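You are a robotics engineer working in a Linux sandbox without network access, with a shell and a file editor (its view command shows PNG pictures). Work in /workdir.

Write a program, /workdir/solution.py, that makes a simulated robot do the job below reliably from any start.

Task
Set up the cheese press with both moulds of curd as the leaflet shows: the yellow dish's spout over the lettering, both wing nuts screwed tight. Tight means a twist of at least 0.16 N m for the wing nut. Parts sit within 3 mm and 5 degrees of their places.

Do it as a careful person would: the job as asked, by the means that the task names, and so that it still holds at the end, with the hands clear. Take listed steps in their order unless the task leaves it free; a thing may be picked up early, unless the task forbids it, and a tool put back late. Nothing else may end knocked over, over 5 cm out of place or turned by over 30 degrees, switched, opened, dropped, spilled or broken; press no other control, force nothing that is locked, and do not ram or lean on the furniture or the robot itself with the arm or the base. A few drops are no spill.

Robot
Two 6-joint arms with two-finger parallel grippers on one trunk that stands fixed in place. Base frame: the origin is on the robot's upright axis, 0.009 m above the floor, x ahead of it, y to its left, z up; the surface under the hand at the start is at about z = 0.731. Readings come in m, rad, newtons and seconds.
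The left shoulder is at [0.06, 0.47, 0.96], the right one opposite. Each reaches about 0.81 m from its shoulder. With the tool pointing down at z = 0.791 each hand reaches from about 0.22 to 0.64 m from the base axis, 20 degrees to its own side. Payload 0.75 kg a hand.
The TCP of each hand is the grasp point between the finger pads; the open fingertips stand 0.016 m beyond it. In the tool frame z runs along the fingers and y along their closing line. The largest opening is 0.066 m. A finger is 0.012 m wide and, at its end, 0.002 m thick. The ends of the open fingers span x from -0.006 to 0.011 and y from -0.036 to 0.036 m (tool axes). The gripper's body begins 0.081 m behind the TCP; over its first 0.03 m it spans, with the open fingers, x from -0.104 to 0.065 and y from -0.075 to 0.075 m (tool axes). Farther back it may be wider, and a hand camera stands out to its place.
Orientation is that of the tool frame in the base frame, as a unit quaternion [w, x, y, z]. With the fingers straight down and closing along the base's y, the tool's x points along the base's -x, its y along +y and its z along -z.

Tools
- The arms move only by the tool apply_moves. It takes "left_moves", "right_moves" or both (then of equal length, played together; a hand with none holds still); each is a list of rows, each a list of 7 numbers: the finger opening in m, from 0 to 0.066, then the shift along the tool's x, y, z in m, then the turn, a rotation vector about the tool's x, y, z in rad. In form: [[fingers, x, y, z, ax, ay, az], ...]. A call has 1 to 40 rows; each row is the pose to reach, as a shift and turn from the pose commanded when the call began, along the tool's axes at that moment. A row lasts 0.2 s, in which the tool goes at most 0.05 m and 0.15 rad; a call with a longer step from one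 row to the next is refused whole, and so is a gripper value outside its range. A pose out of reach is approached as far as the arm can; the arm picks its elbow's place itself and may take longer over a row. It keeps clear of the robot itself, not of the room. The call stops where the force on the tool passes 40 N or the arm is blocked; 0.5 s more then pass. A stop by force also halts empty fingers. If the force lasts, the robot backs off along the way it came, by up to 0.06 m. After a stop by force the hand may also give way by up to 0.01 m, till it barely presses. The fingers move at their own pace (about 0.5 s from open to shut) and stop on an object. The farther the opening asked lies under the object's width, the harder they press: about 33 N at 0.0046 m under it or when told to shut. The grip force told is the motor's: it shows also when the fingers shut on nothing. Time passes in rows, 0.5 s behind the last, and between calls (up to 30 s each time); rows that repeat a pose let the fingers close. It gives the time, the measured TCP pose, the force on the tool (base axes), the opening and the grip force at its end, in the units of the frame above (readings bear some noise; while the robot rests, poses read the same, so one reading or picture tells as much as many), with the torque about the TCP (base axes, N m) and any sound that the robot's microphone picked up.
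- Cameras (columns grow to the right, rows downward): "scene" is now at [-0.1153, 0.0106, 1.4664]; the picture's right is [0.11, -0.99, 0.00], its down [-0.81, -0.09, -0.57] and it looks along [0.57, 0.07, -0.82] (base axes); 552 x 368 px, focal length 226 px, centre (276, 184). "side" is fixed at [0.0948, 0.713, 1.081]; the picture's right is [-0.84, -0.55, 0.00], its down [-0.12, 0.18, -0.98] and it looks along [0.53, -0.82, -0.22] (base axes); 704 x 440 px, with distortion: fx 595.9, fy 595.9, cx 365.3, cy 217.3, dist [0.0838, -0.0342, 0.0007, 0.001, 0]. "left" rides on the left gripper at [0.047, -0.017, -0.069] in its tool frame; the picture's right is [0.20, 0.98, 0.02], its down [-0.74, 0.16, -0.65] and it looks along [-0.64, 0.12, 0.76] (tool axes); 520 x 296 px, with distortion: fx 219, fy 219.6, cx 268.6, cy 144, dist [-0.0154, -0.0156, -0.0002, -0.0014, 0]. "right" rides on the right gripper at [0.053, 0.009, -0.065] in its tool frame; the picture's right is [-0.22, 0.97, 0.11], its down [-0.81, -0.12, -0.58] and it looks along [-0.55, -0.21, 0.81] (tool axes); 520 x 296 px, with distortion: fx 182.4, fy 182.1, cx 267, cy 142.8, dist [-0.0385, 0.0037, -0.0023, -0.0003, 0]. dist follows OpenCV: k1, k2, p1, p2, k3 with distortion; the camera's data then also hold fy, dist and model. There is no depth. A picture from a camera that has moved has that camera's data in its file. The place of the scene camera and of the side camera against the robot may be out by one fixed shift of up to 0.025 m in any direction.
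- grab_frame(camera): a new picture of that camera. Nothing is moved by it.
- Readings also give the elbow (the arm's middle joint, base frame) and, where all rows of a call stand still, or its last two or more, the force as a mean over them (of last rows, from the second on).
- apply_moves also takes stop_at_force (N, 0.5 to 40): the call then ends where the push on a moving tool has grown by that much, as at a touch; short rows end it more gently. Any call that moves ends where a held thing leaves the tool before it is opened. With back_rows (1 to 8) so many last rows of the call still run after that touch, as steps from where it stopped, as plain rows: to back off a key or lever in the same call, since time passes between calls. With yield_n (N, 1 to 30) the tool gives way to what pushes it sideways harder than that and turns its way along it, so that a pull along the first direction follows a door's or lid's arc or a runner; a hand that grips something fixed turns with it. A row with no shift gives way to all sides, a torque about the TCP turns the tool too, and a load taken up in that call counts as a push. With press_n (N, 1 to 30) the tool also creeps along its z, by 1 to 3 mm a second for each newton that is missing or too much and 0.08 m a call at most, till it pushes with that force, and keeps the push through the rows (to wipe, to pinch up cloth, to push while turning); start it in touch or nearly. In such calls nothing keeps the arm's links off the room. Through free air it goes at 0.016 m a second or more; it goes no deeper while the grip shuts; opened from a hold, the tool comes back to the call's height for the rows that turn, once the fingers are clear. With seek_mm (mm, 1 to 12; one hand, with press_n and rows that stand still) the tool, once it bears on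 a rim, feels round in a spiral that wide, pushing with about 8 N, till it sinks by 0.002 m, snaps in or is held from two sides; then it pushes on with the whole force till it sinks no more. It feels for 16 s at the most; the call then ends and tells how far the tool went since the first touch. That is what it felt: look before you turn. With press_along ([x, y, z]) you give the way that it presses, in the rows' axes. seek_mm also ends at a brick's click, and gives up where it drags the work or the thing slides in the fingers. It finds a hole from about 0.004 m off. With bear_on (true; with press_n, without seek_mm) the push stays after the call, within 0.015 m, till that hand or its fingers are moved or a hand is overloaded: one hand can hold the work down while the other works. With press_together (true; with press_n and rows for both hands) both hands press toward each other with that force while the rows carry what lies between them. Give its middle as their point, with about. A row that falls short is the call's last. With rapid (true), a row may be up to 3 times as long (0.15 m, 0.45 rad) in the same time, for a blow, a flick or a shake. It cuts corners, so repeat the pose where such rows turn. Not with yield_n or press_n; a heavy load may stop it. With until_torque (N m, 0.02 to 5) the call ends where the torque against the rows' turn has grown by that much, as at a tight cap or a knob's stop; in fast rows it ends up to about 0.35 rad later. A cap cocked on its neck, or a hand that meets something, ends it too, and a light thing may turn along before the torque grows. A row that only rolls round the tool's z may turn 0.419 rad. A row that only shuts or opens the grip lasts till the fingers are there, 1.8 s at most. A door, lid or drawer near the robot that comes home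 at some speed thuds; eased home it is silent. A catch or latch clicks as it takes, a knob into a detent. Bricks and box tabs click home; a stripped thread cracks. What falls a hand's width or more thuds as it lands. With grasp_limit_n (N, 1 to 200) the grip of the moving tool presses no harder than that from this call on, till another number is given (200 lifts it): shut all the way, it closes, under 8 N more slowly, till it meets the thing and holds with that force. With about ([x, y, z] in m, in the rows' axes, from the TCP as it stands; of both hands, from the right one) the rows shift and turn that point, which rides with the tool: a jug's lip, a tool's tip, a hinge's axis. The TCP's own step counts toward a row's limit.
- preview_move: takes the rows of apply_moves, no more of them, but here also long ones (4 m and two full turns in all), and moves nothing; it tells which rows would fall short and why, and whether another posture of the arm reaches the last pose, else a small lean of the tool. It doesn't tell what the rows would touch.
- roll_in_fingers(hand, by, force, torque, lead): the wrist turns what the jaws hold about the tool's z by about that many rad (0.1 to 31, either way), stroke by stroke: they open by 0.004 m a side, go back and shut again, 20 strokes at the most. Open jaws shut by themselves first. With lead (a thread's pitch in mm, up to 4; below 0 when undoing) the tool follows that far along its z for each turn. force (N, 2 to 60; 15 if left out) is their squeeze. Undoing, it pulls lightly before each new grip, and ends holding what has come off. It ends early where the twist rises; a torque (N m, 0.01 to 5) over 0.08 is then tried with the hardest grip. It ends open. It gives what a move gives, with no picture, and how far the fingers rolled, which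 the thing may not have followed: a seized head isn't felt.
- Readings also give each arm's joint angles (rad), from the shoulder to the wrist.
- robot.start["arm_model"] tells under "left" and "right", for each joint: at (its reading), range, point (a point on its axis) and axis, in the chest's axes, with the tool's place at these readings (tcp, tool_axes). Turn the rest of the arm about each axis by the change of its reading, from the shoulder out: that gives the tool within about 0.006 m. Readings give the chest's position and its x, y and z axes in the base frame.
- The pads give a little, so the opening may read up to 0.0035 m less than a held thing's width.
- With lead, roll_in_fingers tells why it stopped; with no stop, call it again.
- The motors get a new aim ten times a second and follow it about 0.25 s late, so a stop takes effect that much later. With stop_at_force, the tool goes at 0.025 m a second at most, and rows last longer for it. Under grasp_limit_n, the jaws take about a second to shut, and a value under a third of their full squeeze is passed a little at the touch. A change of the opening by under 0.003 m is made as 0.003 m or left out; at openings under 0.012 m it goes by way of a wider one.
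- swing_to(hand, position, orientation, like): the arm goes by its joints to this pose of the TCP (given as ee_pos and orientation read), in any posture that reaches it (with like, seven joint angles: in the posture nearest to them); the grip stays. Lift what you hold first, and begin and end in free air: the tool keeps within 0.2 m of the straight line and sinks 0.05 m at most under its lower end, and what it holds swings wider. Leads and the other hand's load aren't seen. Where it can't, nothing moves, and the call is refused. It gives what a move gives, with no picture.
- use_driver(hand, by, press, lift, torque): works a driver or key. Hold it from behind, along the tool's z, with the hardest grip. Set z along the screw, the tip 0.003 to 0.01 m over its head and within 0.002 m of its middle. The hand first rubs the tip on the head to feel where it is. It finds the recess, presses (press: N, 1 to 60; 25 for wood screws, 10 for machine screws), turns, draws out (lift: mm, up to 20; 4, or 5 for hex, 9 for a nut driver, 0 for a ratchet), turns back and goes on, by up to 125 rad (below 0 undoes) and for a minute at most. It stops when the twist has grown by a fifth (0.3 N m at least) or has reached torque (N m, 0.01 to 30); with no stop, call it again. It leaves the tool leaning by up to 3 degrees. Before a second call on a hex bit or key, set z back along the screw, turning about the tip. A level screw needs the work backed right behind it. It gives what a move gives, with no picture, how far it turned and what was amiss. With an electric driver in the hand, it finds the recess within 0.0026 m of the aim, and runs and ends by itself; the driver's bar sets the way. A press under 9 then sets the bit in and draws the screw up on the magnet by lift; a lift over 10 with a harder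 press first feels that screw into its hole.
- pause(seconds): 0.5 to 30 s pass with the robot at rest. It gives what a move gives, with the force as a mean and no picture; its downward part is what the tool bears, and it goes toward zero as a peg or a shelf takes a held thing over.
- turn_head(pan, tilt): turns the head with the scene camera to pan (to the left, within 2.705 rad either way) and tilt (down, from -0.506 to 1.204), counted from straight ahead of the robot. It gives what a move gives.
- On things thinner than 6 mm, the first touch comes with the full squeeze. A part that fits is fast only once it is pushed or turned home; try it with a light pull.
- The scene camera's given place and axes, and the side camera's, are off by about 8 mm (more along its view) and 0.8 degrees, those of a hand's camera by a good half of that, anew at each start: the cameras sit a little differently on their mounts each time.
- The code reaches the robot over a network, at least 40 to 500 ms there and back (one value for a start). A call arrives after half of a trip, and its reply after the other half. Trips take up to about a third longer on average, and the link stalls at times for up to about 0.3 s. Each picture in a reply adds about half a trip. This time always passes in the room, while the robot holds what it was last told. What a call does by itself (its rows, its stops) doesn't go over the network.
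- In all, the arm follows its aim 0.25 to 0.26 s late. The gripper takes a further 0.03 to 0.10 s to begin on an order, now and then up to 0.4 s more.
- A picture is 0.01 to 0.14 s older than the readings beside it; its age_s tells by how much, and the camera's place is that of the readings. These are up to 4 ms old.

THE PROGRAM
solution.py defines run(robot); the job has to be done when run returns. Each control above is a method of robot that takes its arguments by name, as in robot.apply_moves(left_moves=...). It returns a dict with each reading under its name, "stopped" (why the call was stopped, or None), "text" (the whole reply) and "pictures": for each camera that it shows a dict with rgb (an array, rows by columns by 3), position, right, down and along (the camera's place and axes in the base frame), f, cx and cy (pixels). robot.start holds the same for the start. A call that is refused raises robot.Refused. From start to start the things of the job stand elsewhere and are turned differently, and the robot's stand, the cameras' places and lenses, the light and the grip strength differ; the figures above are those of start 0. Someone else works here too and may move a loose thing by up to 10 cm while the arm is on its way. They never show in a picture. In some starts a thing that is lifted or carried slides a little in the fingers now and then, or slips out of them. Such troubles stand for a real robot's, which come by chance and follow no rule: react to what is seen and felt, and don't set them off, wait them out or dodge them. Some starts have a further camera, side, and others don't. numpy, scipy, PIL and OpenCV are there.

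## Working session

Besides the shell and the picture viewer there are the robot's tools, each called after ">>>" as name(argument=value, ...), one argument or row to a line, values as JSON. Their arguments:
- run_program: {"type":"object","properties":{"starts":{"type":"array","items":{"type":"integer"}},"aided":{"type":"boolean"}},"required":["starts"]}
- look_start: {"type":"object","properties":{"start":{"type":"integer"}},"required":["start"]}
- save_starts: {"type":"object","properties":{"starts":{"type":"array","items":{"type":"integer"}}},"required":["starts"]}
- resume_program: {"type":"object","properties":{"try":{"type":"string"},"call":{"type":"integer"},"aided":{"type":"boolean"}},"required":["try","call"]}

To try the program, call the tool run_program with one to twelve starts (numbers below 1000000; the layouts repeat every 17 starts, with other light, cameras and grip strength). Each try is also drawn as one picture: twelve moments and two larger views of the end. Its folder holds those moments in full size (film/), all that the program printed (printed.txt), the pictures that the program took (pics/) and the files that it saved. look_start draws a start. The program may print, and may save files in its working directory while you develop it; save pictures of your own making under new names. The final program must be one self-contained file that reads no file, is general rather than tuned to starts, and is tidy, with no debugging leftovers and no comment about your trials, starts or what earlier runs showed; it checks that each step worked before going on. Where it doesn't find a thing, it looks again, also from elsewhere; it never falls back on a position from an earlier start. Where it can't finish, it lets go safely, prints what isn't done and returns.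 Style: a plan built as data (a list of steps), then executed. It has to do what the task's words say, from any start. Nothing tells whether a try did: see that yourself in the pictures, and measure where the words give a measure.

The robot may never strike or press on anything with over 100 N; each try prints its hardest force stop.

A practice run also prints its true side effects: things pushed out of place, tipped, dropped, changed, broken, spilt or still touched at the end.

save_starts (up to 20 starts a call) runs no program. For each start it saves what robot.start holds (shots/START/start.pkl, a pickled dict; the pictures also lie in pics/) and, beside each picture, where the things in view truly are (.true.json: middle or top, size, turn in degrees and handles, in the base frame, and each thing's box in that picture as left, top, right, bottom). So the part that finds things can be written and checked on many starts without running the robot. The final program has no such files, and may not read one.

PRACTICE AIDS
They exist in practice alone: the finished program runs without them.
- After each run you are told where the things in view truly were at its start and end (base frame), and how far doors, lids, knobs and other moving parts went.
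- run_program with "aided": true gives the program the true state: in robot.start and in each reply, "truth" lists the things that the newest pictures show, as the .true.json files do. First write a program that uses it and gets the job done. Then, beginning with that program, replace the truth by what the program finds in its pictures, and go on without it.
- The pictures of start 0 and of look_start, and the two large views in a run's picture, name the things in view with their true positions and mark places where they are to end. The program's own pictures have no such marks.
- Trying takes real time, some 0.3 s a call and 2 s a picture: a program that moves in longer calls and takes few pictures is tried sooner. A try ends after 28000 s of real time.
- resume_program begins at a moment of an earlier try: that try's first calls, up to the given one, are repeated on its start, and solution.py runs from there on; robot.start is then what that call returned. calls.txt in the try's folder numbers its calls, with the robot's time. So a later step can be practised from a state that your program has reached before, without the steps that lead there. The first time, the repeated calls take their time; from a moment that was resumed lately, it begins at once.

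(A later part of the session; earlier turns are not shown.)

```bash
cd /workdir && cat src/20_vision.py src/35_swarm.py
```

```text
# -------------------------------------------------------------------- vision

SHADE = 0.88    # share of a pure change of brightness that is put down to shadow
COARSE = (10, 7, 5, 3.5, 2.5, 1.5, 1)
MEDIUM = (4, 2.8, 2, 1.4, 1, 0.7)
FINE = (2, 1.4, 1, 0.7, 0.6)
CUBE = np.array(list(product((-1, 1), repeat=3)))
DRUM = np.array([rz(angle * DEG) @ (1, 0, z) for angle in range(0, 360, 30) for z in (-1, 1)])


def camera_pose(picture):
    axes = np.array([picture["right"], picture["down"], picture["along"]]).T
    return pose(Rotation.from_matrix(axes).as_matrix(), picture["position"])


def edge_field(image):
    """Per pixel the doubled direction of the colour edge; its length nears 1 on a clear edge."""
    image = cv2.GaussianBlur(image, (0, 0), 0.7)
    mean = cv2.blur(image, (5, 5)) + 6
    level = norm(mean)
    dx, dy = (cv2.Scharr(image, -1, *order) / 32 for order in ((1, 0), (0, 1)))
    lx, ly = (dx * mean).sum(2) / level, (dy * mean).sum(2) / level
    xx, yy = (dx * dx).sum(2) - SHADE * lx * lx, (dy * dy).sum(2) - SHADE * ly * ly
    xy = (dx * dy).sum(2) - SHADE * lx * ly
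    return np.dstack([xx - yy, 2 * xy]) / (xx + yy + (1.0 + 0.007 * level) ** 2)[..., None]


def doubled(tangents):
    """What edge_field gives for edges with these unit tangents."""
    x, y = tangents[..., 0], tangents[..., 1]
    return np.stack([y * y - x * x, -2 * x * y], -1)


class View(Body):
    """An undistorted picture with its camera's pose."""

    def __init__(self, picture):
        super().__init__(camera_pose(picture))
        self.f = picture["f"]
        self.centre = np.array([picture["cx"], picture["cy"]]) - 0.5
        self.image = np.asarray(picture["rgb"], np.float32)
        self.clear = np.zeros(self.image.shape[:2], np.uint8)
        self.clear[2:-2, 2:-2] = 1
        if picture.get("dist") is not None:
            ideal = np.array([[self.f, 0, self.centre[0]], [0, self.f, self.centre[1]], [0, 0, 1]])
            real = ideal.copy()
            real[1, 1] = picture.get("fy", self.f)
            maps = cv2.initUndistortRectifyMap(real, np.array(picture["dist"], float), None, ideal,
                                               self.clear.shape[::-1], cv2.CV_32FC1)
            self.image = cv2.remap(self.image, *maps, cv2.INTER_CUBIC,
                                   borderMode=cv2.BORDER_REPLICATE).clip(0, 255)
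            self.clear &= cv2.remap(self.clear, *maps, cv2.INTER_NEAREST)
            self.clear[np.gradient(maps[0], axis=1) < 0.45] = 0

    @cached_property
    def field(self):
        return edge_field(self.image)

    def project(self, points):
        local = apply(inv(self.T), points)
        return self.centre + self.f * local[..., :2] / np.maximum(local[..., 2:], 1e-4), local

    def sees(self, pixels):
        limit = np.array(self.clear.shape[::-1]) - 1
        index = np.clip(pixels + 0.5, 0, limit).astype(int)
        return self.clear[index[..., 1], index[..., 0]] > 0

    def sample(self, pixels, layer=None):
        return cv2.remap(self.image if layer is None else layer,
                         pixels.clip(-1e4, 1e4).astype(np.float32), None, cv2.INTER_LINEAR,
                         borderMode=cv2.BORDER_REPLICATE)

    def hide_hull(self, points):
        pixels, local = self.project(points)
        if local[:, 2].min() > 0.003:
            hull = cv2.convexHull(pixels.round().astype(np.int32))
            cv2.fillConvexPoly(self.clear, hull, 0)
            cv2.polylines(self.clear, [hull], True, 0, 5)

    def hide_balls(self, balls):
        for pixel, local, radius in zip(*self.project(balls[:, :3]), balls[:, 3]):
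            if local[2] > 0.05 and np.abs(pixel).max() < 900:
                size = self.f * radius / local[2] + 2
                cv2.circle(self.clear, tuple(pixel.round().astype(int).tolist()), int(size), 0, -1)

    def moved(self, T):
        view = copy(self)
        view.T, view.clear = T, self.clear.copy()
        return view

    def without(self, parts):
        """A copy in which these parts are hidden; of the board, only its edges."""
        view = self.moved(self.T)
        for part in parts:
            if part.kind == "board":
                rim = part.world(part.shape.points - 4 * MM * UP)
                view.hide_balls(np.insert(rim, 3, 6 * MM, axis=1))
                continue
            for centre, half, _, round_ in part.shape.solids:
                view.hide_hull(part.world(centre + half * (DRUM if round_ else CUBE)))
        return view

    def unexplained(self, parts, printed):
        """A copy in whose edge field the outlines of parts, and all of a printed one, are blanked."""
        view = copy(self)
        view.field = self.field * self.without([printed]).clear[..., None]
        for part in parts:
            half = 0.6 * part.shape.spacing * MM * self.f / norm(part.at - self.at)
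            _, pixels, tangents, _ = self.outline(part, parts)
            dashes = np.stack([pixels - half * tangents, pixels + half * tangents], 1)
            cv2.polylines(view.field, list(dashes.round().astype(np.int32)), False, 0, 2)
        return view

    def outline(self, part, blockers=()):
        """The part's edge samples in sight: shape points, pixels, tangents and weights."""
        points, tangents = part.shape.edges(part.local(self.at))
        world = part.world(points)
        pixels, local = self.project(world)
        seen = np.flatnonzero(self.sees(pixels) & (local[:, 2] > 0.02))
        for other in dict.fromkeys([part, *blockers]):
            if len(seen) and other.kind != "board":
                solid = other.shape.thickness(other.local(self.at), other.local(world[seen]))
                seen = seen[solid < 0.8 * MM]
        ahead = self.project(part.world(points[seen] + 0.01 * tangents[seen]))[0] - pixels[seen]
        length = norm(ahead) + 1e-12
        return points[seen], pixels[seen], ahead / length[:, None], np.minimum(25 * length, 1.5)

    def slopes(self, local, normals):
        """How points, given in the camera's axes, move along normals as they shift in the room."""
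        slope = np.c_[normals, -(normals * local[:, :2]).sum(1) / local[:, 2]]
        return slope * self.f / local[:, 2:] @ self.T[:3, :3].T

    def information(self, part, blockers, pivot):
        """How tightly the edges in sight fix the part's shift and its turn about a pivot."""
        points, _, tangents, weights = self.outline(part, blockers)
        world = part.world(points)
        slope = self.slopes(self.project(world)[1], tangents[:, ::-1] * [-1, 1])
        slope = np.c_[slope, np.cross(world - pivot, slope)]
        return slope.T * weights @ slope

    def edges_near(self, pixels, tangents, reach):
        """Normals, and offsets and strengths of the clearest edges along each of them."""
        normals = tangents[:, ::-1] * [-1, 1]
        steps = np.arange(-reach - 2.0, reach + 2.5)
        across = pixels[:, None] + steps[:, None] * normals[:, None]
        profile = sum(self.sample(across + k * tangents[:, None]) for k in (-1.3, 0, 1.3)) / 3
        slope = (profile[:, 2:] - profile[:, :-2]) / 2
        mean = uniform_filter1d(profile, 5, axis=1)[:, 1:-1] + 6
        level = norm(mean)
        change = (slope ** 2).sum(2) - SHADE * ((slope * mean).sum(2) / level) ** 2
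        change = np.sqrt(np.maximum(change, 0))
        before, here, after = change[:, :-2], change[:, 1:-1], change[:, 2:]
        peak = (here >= before) & (here > after)
        bow = np.minimum(before - 2 * here + after, -1e-6)
        offsets = steps[2:-2] + np.where(peak, 0.5 * (before - after) / bow, 0)
        strength = peak * here / (1.2 + 0.008 * level[:, 1:-1])
        strength = np.minimum(strength ** 3 / (1 + strength ** 2), 6)
        best = np.argsort(-strength, axis=1)[:, :4]
        return normals, np.take_along_axis(offsets, best, 1), np.take_along_axis(strength, best, 1)


def likeness(views, parts, blockers=()):
    """How well the pictures show parts at their poses: about 0 if absent, over 0.4 if there."""
    total = weight = 0.0
    for view, part in product(views, parts):
        _, pixels, tangents, weights = view.outline(part, blockers)
        if len(pixels):
            found = view.sample(pixels[None], view.field)[0]
            total += weights @ (found * doubled(tangents)).sum(1)
            weight += weights.sum()
    return total / (weight + 2)


def spread(shift, turn):
    return np.r_[np.ones(3) * shift, np.ones(3) * turn]


def anchor(body, slack, T=None, axes=None):
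    """A tie that keeps a body near a pose, its present one unless given."""
    T = body.T if T is None else T
    scale = np.kron(np.eye(2), np.eye(3) if axes is None else axes.T) / slack[:, None]
    return lambda: (scale @ twist(body.T, T), {body: scale})


def bond(part, support, slack):
    """A tie that keeps a part near the pose that it now has on its support."""
    relative, scale = inv(support.T) @ part.T, np.diag(1 / slack)

    def tie():
        goal, riding = support.T @ relative, np.eye(6)
        riding[:3, 3:] = np.cross(goal[:3, 3] - support.at, np.eye(3))
        return scale @ twist(part.T, goal), {part: scale, support: -scale @ riding}

    return tie


def edge_tie(view, part, blockers, blur):
    """A tie that draws the part's outline to the edges found near it in the picture."""
    points, pixels, tangents, weights = view.outline(part, blockers)
    if len(points) < 3:
        return None
    normals, offsets, strengths = view.edges_near(pixels, tangents, np.ceil(2.5 * blur))

    def tie():
        world = part.world(points)
        now, local = view.project(world)
        misses = offsets - ((now - pixels) * normals).sum(1)[:, None]
        pulls = strengths * np.exp(-0.5 * (misses / blur) ** 2)
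        pull = pulls.sum(1) + 1e-9
        trust = np.sqrt(weights * pull / (pull + 0.5)) / (1.5 * blur)
        slope = trust[:, None] * view.slopes(local, normals)
        return trust * (pulls * misses).sum(1) / pull, {
            part: np.c_[slope, np.cross(world - part.at, slope)],
            view: -np.c_[slope, np.cross(world - view.at, slope)],
            part.gauge: (slope * (world - part.at)).sum(1)[:, None] / part.gauge.scale}

    return tie


def adjust(views, parts, ties, blurs, blockers=()):
    """Fit the parts to the pictures, moving only what the ties name.

    A tie gives a weighted miss and its slopes by each unknown. Returns the
    covariance of each unknown.
    """
    spans, size = {}, 0
    for unknown in dict.fromkeys(unknown for tie in ties for unknown in tie()[1]):
        spans[unknown] = np.arange(size, size + unknown.size)
        size += unknown.size
    for blur in blurs:
        seen = [edge_tie(view, part, blockers, blur) for view in views for part in parts]
        for _ in range(3):
            normal, pull = np.zeros((size, size)), np.zeros(size)
            for tie in filter(None, [*ties, *seen]):
                miss, slopes = tie()
                free = [unknown for unknown in slopes if unknown in spans]
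                if free:
                    index = np.concatenate([spans[unknown] for unknown in free])
                    slope = np.hstack([slopes[unknown] for unknown in free])
                    normal[np.ix_(index, index)] += slope.T @ slope
                    pull[index] += slope.T @ miss
            change = np.linalg.solve(normal, pull)
            for unknown, index in spans.items():
                unknown.nudge(change[index])
    covariance = inv(normal)
    return {unknown: covariance[np.ix_(index, index)] for unknown, index in spans.items()}


class Sweep:
    """Looks for shapes in an area by laying the pictures flat on planes over the floor."""

    LAYER = 6 * MM

    def __init__(self, views, area, floor, cell):
        self.views, self.cell, self.fields = views, cell, {}
        grid = np.dstack(np.meshgrid(*(np.arange(low, high, cell) for low, high in area)))
        self.ground = np.dstack([grid, floor(grid)])

    def field(self, layer):
        """The edges on which the pictures agree at one height."""
        if layer not in self.fields:
            plane = self.ground + UP * layer * self.LAYER
            total, cover = np.zeros_like(plane[..., :2]), 0.3
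            for view in self.views:
                pixels, local = view.project(plane)
                sharpness = view.f * self.cell * (view.at[2] - plane[..., 2]) / (local ** 2).sum(2)
                weight = (view.sees(pixels) * (local[..., 2] > 0.02) * sharpness.clip(0, 1))
                if weight.any():
                    total += weight[..., None] * edge_field(view.sample(pixels))
                    cover = cover + weight[..., None]
            self.fields[layer] = cv2.GaussianBlur((total / cover).astype(np.float32), (0, 0), 0.9)
        return self.fields[layer]

    def scores(self, part):
        """How well the part, as seen from above, matches at each place."""
        eye = part.local(UP)
        points, tangents = part.shape.edges(eye)
        tangents = (tangents @ part.T[:3, :3].T)[:, :2]
        lengths = norm(tangents) * (part.shape.thickness(eye, points) < MM)
        marks = doubled(tangents / (norm(tangents)[:, None] + 1e-9)) * lengths[:, None]
        x, y, layers = (part.world(points) / [self.cell, self.cell, self.LAYER]).round().T.astype(int)
        border, total = max(np.abs(x).max(), np.abs(y).max()), 0
        for layer in np.unique(layers[lengths > MM / 2]):
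            template = np.zeros((2 * border + 1, 2 * border + 1, 2), np.float32)
            np.add.at(template, (y + border, x + border), marks * (layers == layer)[:, None])
            padded = cv2.copyMakeBorder(self.field(layer), *[border] * 4, cv2.BORDER_CONSTANT)
            total = total + cv2.matchTemplate(padded, template, cv2.TM_CCORR)
        return total / lengths.sum()

    def best(self, parts, count):
        """Of parts posed over the origin, copies at the likeliest places, best first."""
        scores = np.array([self.scores(part) for part in parts])
        best, which = scores.max(0), scores.argmax(0)
        ridge = 0
        for angle in np.arange(0, np.pi, 4 * DEG):
            step = (rz(angle)[:2, 0] * 0.03 / self.cell).round().astype(int)
            ridge = np.maximum(ridge, np.minimum(np.roll(best, step, (0, 1)),
                                                 np.roll(best, -step, (0, 1))))
        best -= 0.8 * ridge
        for _ in range(count):
            row, column = np.unravel_index(best.argmax(), best.shape)
            cv2.circle(best, (int(column), int(row)), round(0.02 / self.cell), -1.0, -1)
            part = parts[which[row, column]]
            yield part.posed(shifted(part.T, self.ground[row, column]))


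class Swarm:
    """Finds a part at any turn, also on or against other things.

    Many poses are strewn over an area. Each climbs by itself to where the part's outline
    agrees best with those edges in the pictures that the known things do not explain.
    """

    CELL = 4 * MM
    UNSEEN = 0.1    # the agreement granted to an edge that a picture does not cover

    def __init__(self, scene, views, kind, place, reach):
        self.scene, self.part = scene, Part(kind, np.eye(4), scene.gauge)
        self.views = [view.unexplained(scene.things, scene.leaflet) for view in views]
        self.random = np.random.default_rng(len(views))
        self.radius = norm(self.part.shape.points - self.part.shape.middle).max()
        self.place, self.reach = np.r_[place[:2], scene.board.at[2] + 0.02], reach
        box = [*around(place, reach + self.radius), (scene.table - 0.012, scene.table + 0.23)]
        self.cells = np.stack(np.meshgrid(*(np.arange(*span, self.CELL) for span in box),
                                          indexing="ij"), -1)
        self.room = scene.room(self.cells.reshape(-1, 3), self.radius).astype(np.float32)

    def softened(self, view, blur):
        """The view's edge field, blurred by about this length at the middle of the area."""
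        sigma = max(0.4, blur * view.f / max(0.15, norm(self.place - view.at)))
        field = cv2.GaussianBlur(view.field * view.clear[..., None], (0, 0), sigma)
        field /= np.maximum(norm(field), 1 / np.hypot(1, 0.6 * sigma))[..., None]
        return np.where(view.clear[..., None], np.pad(field, ((0, 0), (0, 0), (0, 1))),
                        np.float32([0, 0, self.UNSEEN]))

    def hover(self, middles, turns):
        """How far each pose stays from all that is known; negative if inside something."""
        shape = self.part.shape
        points = self.part.world(shape.points - shape.middle)[::len(shape.points) // 50]
        index = (turns @ points.T + (middles - self.cells[0, 0, 0])[..., None]) / self.CELL + 0.5
        index = np.ravel_multi_index(index.astype(int).swapaxes(0, 1), self.cells.shape[:3], "clip")
        return self.room[index].min(1)

    def agreement(self, view, field, middles, turns):
        eyes = np.einsum("ni,nij->nj", view.at - middles, turns)
        axes = np.float32(view.T[:3, :3].T @ turns * self.part.gauge.scale)
        points, tangents = np.split((axes @ self.part.shape.aspects(eyes)).swapaxes(0, 1), 2, -1)
        x, y, z = points + np.float32((middles - view.at) @ view.T[:3, :3]).T[..., None]
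        x, y = x / np.maximum(z, 1e-3), y / np.maximum(z, 1e-3)
        dx, dy = tangents[0] - x * tangents[2], tangents[1] - y * tangents[2]
        f, cx, cy = map(float, (view.f, *view.centre))
        a, b, unseen = cv2.split(cv2.remap(field, f * x + cx, f * y + cy, cv2.INTER_LINEAR,
                                           borderValue=(0, 0, self.UNSEEN)))
        return (unseen + (a * (dy * dy - dx * dx) - 2 * b * dx * dy) / (dx * dx + dy * dy + 1e-12)).mean(1)

    def scores(self, fields, middles, turns):
        scores = -25 * np.maximum(np.abs(self.hover(middles, turns)) - 0.005, 0)
        for batch in np.array_split(np.arange(len(scores)), len(scores) // 1000 + 1):
            scores[batch] += np.mean([self.agreement(view, field, middles[batch], turns[batch])
                                      for view, field in zip(self.views, fields)], 0)
        return scores

    def seeds(self, fields, count):
        """The better of many random poses near a support, half of them turned as for a rest."""
        cells = self.cells.reshape(-1, 3)
        near = ((self.room > 0) & (self.room < min(self.radius, 0.04)) & (cells[:, 0] > PLATFORM[0])
                & (np.abs(cells - self.place)[:, :2].max(1) < self.reach))
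        rests = [turn for turn, _, _ in RESTS[self.part.kind] + TOPPLED[self.part.kind]]
        angles = self.random.uniform(0, 360, (count, 3))
        angles[::2, 0], angles[::2, 1] = 0, self.random.choice(rests, count // 2)
        turns = Rotation.from_euler("zxz", angles, degrees=True).as_matrix()
        middles = self.random.normal(self.random.choice(cells[near], count), self.CELL / 2)
        middles[:, 2] -= self.hover(middles, turns)
        kept = np.argsort(-self.scores(fields, middles, turns))[:count // 30]
        return middles[kept], turns[kept]

    def climb(self):
        fields = [self.softened(view, 0.08 * self.radius) for view in self.views]
        middles, turns = map(np.concatenate, zip(*(self.seeds(fields, 20000) for _ in range(12))))
        for step in np.geomspace(0.22, 0.04, 5):
            fields = [self.softened(view, 0.3 * step * self.radius) for view in self.views]
            scores = self.scores(fields, middles, turns)
            for _ in range(20):
                sizes = self.random.uniform(0.2 * step, step, (len(scores), 1))
                shifts, spins = self.random.normal(0, sizes, (2, len(scores), 3))
                moved = middles + 0.6 * self.radius * shifts
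                spun = Rotation.from_rotvec(spins).as_matrix() @ turns
                tried = self.scores(fields, moved, spun)
                won = tried > scores
                middles[won], turns[won], scores[won] = moved[won], spun[won], tried[won]
            kept = np.argsort(-scores)[:len(scores) // 2]
            middles, turns = middles[kept], turns[kept]
        while len(middles):
            yield self.part.posed(pose(turns[0], middles[0] - turns[0] @ self.part.middle))
            unlike = norm(middles - middles[0]) / self.radius + norm(turns[..., 2] - turns[0, :, 2]) / 2
            middles, turns = middles[unlike > 0.4], turns[unlike > 0.4]

    def merit(self, part):
        """How well, and on how much of its outline, the pictures bear a part out."""
        known = self.scene.parts
        extent = sum(view.outline(part, known)[3].sum() for view in self.views)
        return likeness(self.views, [part], known) * np.cbrt(extent) * self.scene.may_rest(part)

    def refined(self, parts):
        for part in parts:
            adjust(self.views, [part], [anchor(part, LOOSE)], (2.8, *FINE), self.scene.parts)
        return sorted(parts, key=self.merit, reverse=True)

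    def guesses(self, hints=()):
        """Parts at the likeliest poses, best first; the best are also tried turned round."""
        parts = self.refined([*hints, *islice(self.climb(), 30)])
        return self.refined(parts + [part.posed(turned(part.T, rot(np.pi * axis), part.middle))
                                     for part in parts[:3] for axis in part.T[:3, :3].T])
```

```bash
cd /workdir && cat src/30_scene.py src/40_arm.py
```

```text
# --------------------------------------------------------------------- scene

def finger_slabs(width):
    """The corners of each piece of both fingers, in tool axes."""
    return [np.array([(x, side * (width / 2 + y), z) for z, *xs, inner, outer in pair
                      for x in xs for y in (inner, outer)])
            for side in (-1, 1) for pair in zip(FINGER, FINGER[1:])]


def finger_balls():
    """Points all over one finger, with a radius that grows away from its tip."""
    balls = []
    for z in np.array([16, 12, 8, 3, -2, -8, -14, -20, -28, -36, -45, -55, -65, -76]) * MM:
        low, high, inner, outer = (np.interp(-z, -FINGER[:, 0], column) for column in FINGER.T[1:])
        balls += [(x, y, z, 0.03 * (16 * MM - z))
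                  for x in np.linspace(low, high, int((high - low) / 0.012) + 3)
                  for y in (inner, outer)]
    return np.array(balls)


# Balls that make up the gripper, in tool axes: x, y, z, radius.
FINGER_BALLS = finger_balls()
GRIPPER_BALLS = MM * np.array([
    *product((-20, 20), (-54, -27, 0, 27, 54), [-102], [24]), (60, 8, -88, 27), (60, -8, -88, 27),
    (-50, 0, -112, 33), (-76, 0, -116, 37), (0, 0, -145, 45), (0, 0, -175, 42)])
PAD = np.array([3.3, 0, 13]) * MM


def hand_balls(width):
    finger = FINGER_BALLS + (0, width / 2, 0, 0)
    return np.r_[finger, finger * (1, -1, 1, 1), GRIPPER_BALLS]


def carried(T, balls):
    return np.c_[apply(T, balls[:, :3]), balls[:, 3]]


def link_balls(linkage, q):
    shoulder, _, elbow, wrist, *_ = linkage.chain(q + linkage.errors[:6])[1]
    return np.insert(np.r_[np.linspace(shoulder, elbow, 6), np.linspace(elbow, wrist, 9)], 3, 0.042, 1)


@dataclass
class Stance:
    """One arm's readings at one moment."""

    linkage: Linkage
    q: np.ndarray
    reading: np.ndarray
    width: float

    @property
    def T(self):
        return self.linkage.true_pose(self.q, self.reading)

    def balls(self):
        """Balls that enclose the arm without its fingers: x, y, z, radius."""
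        return np.r_[link_balls(self.linkage, self.q), carried(self.T, GRIPPER_BALLS)]


class HandView(View):
    """A picture from a hand's camera, whose pose follows from the arm's."""

    def __init__(self, picture, stance):
        super().__init__(picture)
        self.stance = stance
        self.told_mount = inv(stance.reading) @ self.T

    def expected(self):
        return self.stance.T @ self.stance.linkage.mount

    def tie(self):
        scale = np.diag(1 / spread(0.6 * MM, 0.15 * DEG))
        linkage, expected = self.stance.linkage, self.expected()
        return scale @ twist(self.T, expected), {
            self: scale, linkage: -scale @ linkage.sensitivity(self.stance.q, expected[:3, 3])}


def camera_mount(views):
    """Where a hand's camera sits against its fingers, which stand still in its pictures."""
    mean = copy(views[0])
    mean.T, mean.image = mean.told_mount, np.mean([view.image for view in views], 0)
    fingers = [Part("finger", pose(np.diag([1, side, 1]), (0, side * mean.stance.width / 2, 0)),
                    Gauge(1)) for side in (-1, 1)]
    slack = spread(np.array([2.5, 2.5, 4]) * MM, 0.005)
    adjust([mean], fingers, [anchor(mean, slack)], (14, 10, *COARSE, 0.7, 0.7))
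    return mean.T


def linkage_tie(linkage):
    scale = np.diag(1 / linkage.SPREAD)
    return lambda: (-scale @ linkage.errors, {linkage: scale})


def gauge_tie(gauge):
    return lambda: (np.array([0.97 - gauge.scale]) / 0.03, {gauge: np.array([[1 / 0.03]])})


# How each kind may rest: turn about its x, height of its origin, and the headings to try.
RESTS = {
    "dish": [(0, 0, range(0, 360, 6))],
    "beam": [(0, 0, range(0, 180, 2))],
    "mould": [(0, 0, [0]), (20, 2, range(0, 360, 45))],
    "follower": [(0, 0, [0]), (21, 2, range(0, 360, 45))],
    "nut": [(0, 0, range(0, 180, 12))],
}
TOPPLED = {
    "dish": [(-8, 6, range(0, 360, 6)), (8, 6, range(0, 360, 6))],
    "beam": [(90, 16, range(0, 180, 2))],
    "mould": [(90, 29, range(0, 360, 10))],
    "follower": [(109, 28, range(0, 360, 12))],
    "nut": [(95, 10, range(0, 360, 15)), (120, 13, range(0, 360, 15))],
}
PLATFORM = (0.21, 0.845)    # front edge and top of the robot's own platform
KINDS = ["dish", "beam", "mould", "mould", "follower", "follower", "nut", "nut"]
KEYED = {"dish": 2 * np.pi, "beam": np.pi}    # the turn after which these kinds fit again
CONVINCING = {"dish": 0.55, "beam": 0.62, "mould": 0.42, "follower": 0.45, "nut": 0.35}
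CLEAR = 0.72    # a likeness that needs no second opinion
FLAT = np.array([0.02, 0.02, 0.2 * MM, 0.002, 0.002, 0.3])
LOOSE = np.array([0.02, 0.02, 0.008, 0.2, 0.2, 0.3])
RESTING = np.array([0.008, 0.008, MM, 0.005, 0.005, 0.1])
SNUG = np.array([0.5 * MM, 0.5 * MM, 0.2 * MM, 0.002, 0.002, 0.006])
ON_STUD = np.array([0.004, 0.004, 1.5 * MM, 0.01, 0.01, 0.3])
GRIPPED = spread(2.5 * MM, 0.08)
WAVERING = spread(1.5 * MM, 0.3 * DEG)


def around(point, reach):
    return np.c_[point[:2] - reach, point[:2] + reach]


def level(height):
    return lambda grid: np.full(grid.shape[:-1], height)


def find_press(overview):
    """The board and the base that a picture from the head most likely shows."""
    found = []
    headings = np.arange(-120, -59, 2) * DEG
    boards = [Part("board", pose(rz(angle)), Gauge(0.965)) for angle in headings]
    for board in Sweep([overview], [(0.15, 1), (-0.9, 0.9)], level(0.75), 6 * MM).best(boards, 6):
        board.gauge = gauge = Gauge(0.965)
        slack = np.array([0.03, 0.03, 0.01, 0.01, 0.01, 0.1])
        adjust([overview], [board], [anchor(board, slack), gauge_tie(gauge)], MEDIUM)
        board.T = pose(righted(board.T), board.at)
        sweep = Sweep([overview], around(board.at, np.array([0.2, 0.4])), level(board.at[2]), 4 * MM)
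        for base in sweep.best([Part("base", pose(rz(angle)), gauge) for angle in headings], 2):
            adjust([overview], [base], [anchor(base, FLAT)], MEDIUM)
            base.T = pose(righted(base.T), [*base.at[:2], board.at[2]])
            found.append((likeness([overview], [board], [base]) * likeness([overview], [base]),
                          board, base))
    return max(found, key=lambda entry: entry[0])[1:]


class Scene:
    """What is known of the things on the table."""

    def __init__(self, board, base):
        self.board, self.base, self.gauge = board, base, board.gauge
        self.parts = [base]
        self.seated = {("base", 0): base}
        self.leaflet = None
        self.last_seen = {}    # for the kinds of which a part has gone missing

    @property
    def table(self):
        return self.board.spot(0, 0, -BOARD[2])[2]

    @property
    def things(self):
        return [self.board, self.leaflet, *self.parts]

    def area(self):
        return around(self.board.at - (0.02, 0, 0), np.array([0.28, 0.58]))

    def loose(self, kind=None):
        return [part for part in self.parts
                if part not in self.seated.values() and kind in (None, part.kind)]

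    def missing(self):
        return list((Counter(KINDS) - Counter(part.kind for part in self.parts)).elements())

    def lose(self, part):
        self.parts.remove(part)
        self.seated = {place: other for place, other in self.seated.items() if other is not part}
        self.last_seen[part.kind] = part.at

    def move_press(self, T):
        change = T @ inv(self.base.T)
        for part in self.seated.values():
            part.T = change @ part.T

    def fit_press(self, views, blurs, free=(), ties=()):
        """Fit the press as a whole, with any free parts at it; tell how alike it looks."""
        base = self.base
        stack = {part: base.local(part.at)[2] * self.gauge.scale
                 for part in self.seated.values() if part not in (base, *free)}
        standing = pose(righted(base.T), [*base.at[:2], self.board.at[2]])
        ties = [*ties, anchor(base, RESTING, standing), *(anchor(part, GRIPPED) for part in free),
                *(bond(part, base, SNUG) for part in stack)]
        adjust(views, [base, *stack, *free], ties, blurs, self.parts)
        for part, height in stack.items():
            relative = inv(base.T) @ part.T
            part.T = base.T @ pose(righted(relative), [*relative[:2, 3], height])
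        return likeness(views, [base, *stack], self.parts)

    def lettering(self, views):
        """How much paler the base's near face is in the middle, where a lettered plate would be."""
        total = weight = 0.0
        for view, side in product(views, (-1, 1)):
            patches = [[self.base.spot(side * x, -64.4, z) for x in xs for z in (11, 15, 20)]
                       for xs in (range(5, 55, 2), range(80, 105))]
            pixels, _ = view.project(patches)
            if view.sees(pixels).all() and self.base.local(view.at)[1] < -0.09:
                middle, end = view.sample(pixels)[..., 2].mean(1) + 6
                size = norm(pixels[0, 2] - pixels[0, 0]) ** 2
                total, weight = total + size * np.log(middle / end), weight + size
        return total / weight if weight else np.nan

    def align(self, views):
        """Find one arm's errors roughly, trying several guesses at those of its wrist."""
        linkage, found = views[0].stance.linkage, []
        for guess in np.r_[np.zeros((1, 3)), CUBE]:
            board, base = things = [thing.posed(thing.T) for thing in (self.board, self.base)]
            linkage.errors = np.pad(guess, (3, linkage.size - 6)) * linkage.SPREAD
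            for view in views:
                view.T = view.expected()
            ties = [anchor(board, np.array([3 * MM, 3 * MM, 3 * MM, 1e-4, 1e-4, 0.005])),
                    bond(base, board, FLAT / 5), linkage_tie(linkage), *(view.tie for view in views)]
            adjust(views, things, ties, (16, 12, *COARSE), [base])
            found.append((sum(likeness([view], things, [base]) for view in views), linkage.errors))
        _, linkage.errors = max(found, key=lambda entry: entry[0])
        for view in views:
            view.T = view.expected()

    def lay_flat(self, part):
        """Level a part that is seen to stand on the board or the table; tell whether it does."""
        foot = part.world(part.shape.foot)[:, 2]
        for floor in (self.board.at[2], self.table):
            if part is self.base or np.abs(foot - floor).max() < 3.5 * MM:
                part.T = pose(righted(part.T), [*part.at[:2], floor])
                return True
        return False

    def calibrate(self, overview, views, blurs):
        """Fit both arms and the known parts to all pictures at once."""
        things = [self.board, *self.parts]
        ties = [anchor(overview, spread(0.012, 0.015)), gauge_tie(self.gauge),
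                anchor(self.board, np.array([0.1, 0.1, 0.03, 1e-4, 1e-4, 0.3])),
                *map(linkage_tie, {view.stance.linkage for view in views}),
                *(view.tie for view in views)]
        ties += [bond(part, self.board, FLAT if self.lay_flat(part) else LOOSE)
                 for part in self.parts]
        adjust([overview, *views], things, ties, blurs, self.parts)

    def floor(self, grid):
        """Height of the board or table under points, eased over the board's edge."""
        local = self.board.local(np.insert(grid[..., :2], 2, self.board.at[2], axis=-1))
        beyond = (np.abs(local[..., :2]) - np.array(BOARD[:2]) * MM).max(-1)
        return self.board.at[2] - BOARD[2] * MM * np.clip(beyond / 0.04 + 0.5, 0, 1)

    def find_leaflet(self, views):
        sheets = [Part("leaflet", self.board.T @ pose(rx(60 * DEG), (x, 0.24, 0.12)), Gauge(1))
                  for x in np.arange(-0.15, 0.16, 0.05)]
        for sheet in sheets:
            adjust(views, [sheet], [anchor(sheet, FLAT * 3)], COARSE)
        self.leaflet = max(sheets, key=lambda sheet: likeness(views, [sheet]))

    def search(self, kind, views, area, rests=RESTS):
        """The likeliest part of a kind that lies free on the table besides the known ones, if any."""
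        known = self.parts
        sweep = Sweep([view.without(self.things) for view in views], area, self.floor, 2.5 * MM)
        poses = [Part(kind, pose(rz(angle * DEG) @ rx(turn * DEG), UP * height * MM), self.gauge)
                 for turn, height, headings in rests[kind] for angle in headings]

        def fitted(part):
            near = [view for view in views if len(view.outline(part)[0]) > 8]
            adjust(near, [part], [anchor(part, LOOSE)], FINE if kind == "nut" else MEDIUM, known)
            return likeness(near, [part], known) * self.may_rest(part), part

        def best(parts):
            return max(map(fitted, parts), key=lambda entry: entry[0])

        guesses = sorted(sweep.best(poses, 10), key=lambda part: not self.may_rest(part))[:6]
        if kind == "dish":
            guesses += [dish.posed(dish.T @ pose(rz(np.pi))) for dish in guesses[:2]]
        _, part = best(guesses)
        jolts = np.r_[np.zeros((1, 3)), np.eye(3), -np.eye(3)] * 0.1 * min(part.shape.radius, 0.07)
        score, part = best(part.posed(shifted(part.T, jolt)) for jolt in jolts)
        self.lay_flat(part)
        return part if score > CONVINCING[kind] else None

    def gaps(self, balls, skip=None, reach=0.03):
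        """How far each ball stays from the things on the table, up to reach."""
        gaps = np.full(len(balls), reach)
        for thing in [self.leaflet, *self.parts]:
            near = norm(balls[:, :3] - thing.at) - balls[:, 3] < thing.shape.radius + reach
            if thing is not skip and near.any():
                gaps[near] = np.minimum(gaps[near], thing.distance(balls[near, :3]) - balls[near, 3])
        return gaps

    def heights(self, balls):
        """How far each ball stays from the table, the board and the robot's platform."""
        points = balls[:, :3]
        table = points[:, 2] - self.table
        platform = np.maximum(points[:, 0] - PLATFORM[0], points[:, 2] - PLATFORM[1])
        return np.min([table, self.board.distance(points), platform], 0) - balls[:, 3]

    def room(self, points, reach=0.03):
        """How far each point stays from all that is known, up to reach."""
        balls = np.insert(points, 3, 0, axis=1)
        return np.minimum(self.gaps(balls, reach=reach), self.heights(balls))

    def may_rest(self, part):
        """Whether a part at this pose would touch something without being inside it."""
        points = part.world(part.shape.points)
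        twins = [other for other in self.parts if other.kind == part.kind]
        return (self.room(points).min() < 0.01
                and self.room(0.7 * points + 0.3 * part.middle).min() > -3 * MM
                and all(norm(part.middle - twin.middle) > 0.02 for twin in twins))
# ----------------------------------------------------------------------- arms

class Machine:
    """The robot, with its newest readings."""

    def __init__(self, robot):
        self.robot, self.readings = robot, dict(robot.start)
        self.pictures = {}    # those taken since the last move

    def call(self, control, **arguments):
        try:
            reply = getattr(self.robot, control)(**arguments)
        except self.robot.Refused as refusal:
            raise Setback(f"{control} was refused: {refusal}") from refusal
        self.readings.update(reply)
        self.pictures = {**self.pictures, **reply["pictures"]} if control == "grab_frame" else {}
        return reply

    def picture(self, camera):
        if camera not in self.pictures:
            self.call("grab_frame", camera=camera)
        return self.pictures[camera]


class Arm:
    """Moves one soft arm to true poses, leading each joint by its friction and sag."""

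    FRICTION = np.array([2, 13, 8, 3, 4, 4]) * 1e-3
    SAG = np.array([0, 41, 21, 30, 30, 0]) * 1e-3
    load = hold = None    # the part in the fingers, and its pose in the tool's axes

    def __init__(self, machine, side):
        self.machine, self.side, self.linkage = machine, side, Linkage(side)
        self.command = self.stance().reading
        self.opening = OPEN
        self.friction, self.trim = self.FRICTION, np.zeros(6)

    def read(self, name):
        return np.array(self.machine.readings[f"{self.side}_{name}"])

    def stance(self):
        R = Rotation.from_quat(np.roll(self.read("orientation"), -1)).as_matrix()
        return Stance(self.linkage, np.delete(self.read("joint angles"), 2) * self.linkage.signs,
                      pose(R, self.read("ee_pos")), float(self.read("grip_width")))

    @property
    def T(self):
        return self.stance().T

    @property
    def q(self):
        stance = self.stance()
        exact = self.linkage.solve(stance.T)
        return exact if np.abs(exact - stance.q).max() < 0.05 else stance.q

    def balls(self):
        stance = self.stance()
        return np.r_[stance.balls(), carried(stance.T, hand_balls(stance.width)[::5])]

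    def joints(self, T):
        q = self.linkage.solve(T)
        if np.min(leeway(q)) < 0:
            raise Setback(f"out of the {self.side} arm's reach")
        return q

    def led(self, q, sense):
        """The pose to command for joints that are to arrive from these directions."""
        axes, points, tool = self.linkage.chain(q)
        lever = (np.cross((points[3] + tool[:3, 3]) / 2 - points, UP) * axes).sum(1)
        aim = q + sense * self.friction + lever * self.SAG + self.trim
        return self.linkage.read_pose(aim)

    def play(self, commands, **options):
        for first in range(0, len(commands), 40):
            batch = commands[first:first + 40]
            rows = [[float(self.opening), *twist(np.eye(4), inv(self.command) @ T).tolist()]
                    for T in batch]
            reply = self.machine.call("apply_moves", **{f"{self.side}_moves": rows}, **options)
            self.command = batch[-1]
            if self.load:
                self.load.T = self.T @ self.hold
            if reply["stopped"]:
                self.command = self.stance().reading
                raise Stopped(f"the {self.side} arm was stopped: {reply['stopped']}")

    def follow(self, path, free=True, **options):
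        """Pass through joint readings, one a row. In free air the miss trims later leads."""
        commands, sense = [self.command], 0
        for before, q in zip([self.q, *path], path):
            sense = np.clip(sense + (q - before) / 1.2e-3, -1, 1)
            commands += line(commands[-1], self.led(q, sense), 0.048, 0.145)
        self.play(commands[1:] + commands[-1:], **options)
        if free:
            miss = 0.25 * (path[-1] - self.q)
            self.trim = np.clip(self.trim + miss, -0.02, 0.02)
            self.friction = np.clip(self.friction + miss * sense, 0, 2 * self.FRICTION)

    def glide(self, end, step=0.015, free=True):
        """Go to a pose along a straight line."""
        self.follow(self.joints(np.array(line(self.T, end, step, min(0.11, 12 * step)))), free)

    def travel(self, route):
        """Go from each of these joint readings to the next by the joints' straight way."""
        path = []
        for start, end in zip(route, route[1:]):
            tools = [self.linkage.read_pose(q) for q in np.linspace(start, end, 11)]
            steps = np.array([twist(*pair) for pair in zip(tools, tools[1:])])
            rows = 10 * max(norm(steps[:, :3]).max() / 0.028, norm(steps[:, 3:]).max() / 0.11)
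            path += list(np.linspace(start, end, int(np.ceil(rows)) + 1)[1:])
        self.follow(path or route[-1:])

    def reach(self, T, tolerance=1.5 * MM):
        for step in (0.008, 0.004, 0.004):
            self.glide(T, step)
            if norm(twist(self.T, T)[:3]) < tolerance:
                break

    def rise(self, distance, way=UP):
        """Go up along a straight line, as much of this distance as the arm reaches."""
        path = self.linkage.solve(np.array(line(self.T, shifted(self.T, distance * way), 0.007, 1)))
        usable = np.logical_and.accumulate(leeway(path) > -0.05)
        if usable.any():
            self.follow(path[usable])

    def feel_down(self, end, step, sway=0.0):
        """Sink straight onto a pose while the wrist sways the tool about, to find a way in."""
        over = shifted(end, (self.T[2, 3] - end[2, 3]) * UP)
        path = self.joints(np.array(line(over, end, step, 1)))
        rows = np.arange(len(path))[::-1, None]
        path[:, 3:] += sway / HAND * np.sin(rows * (1.15, 0.8, 0.5)) * np.minimum(rows / 4, 1)
        self.follow(path, free=False)

    def swing(self, q):
        """Go by the robot's own path, which also makes its commanded pose known."""
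        T = self.led(q, np.sign(q - self.q))
        self.machine.call("swing_to", hand=self.side, position=T[:3, 3].tolist(),
                          orientation=np.roll(Rotation.from_matrix(T[:3, :3]).as_quat(), 1).tolist(),
                          like=np.insert(q * self.linkage.signs, 2, 0).tolist())
        self.command = T

    def grip(self, opening, **options):
        self.opening = np.clip(opening, 0, OPEN)
        self.play([self.led(self.q, 0)] * 2, **options)
        return self.stance().width
```

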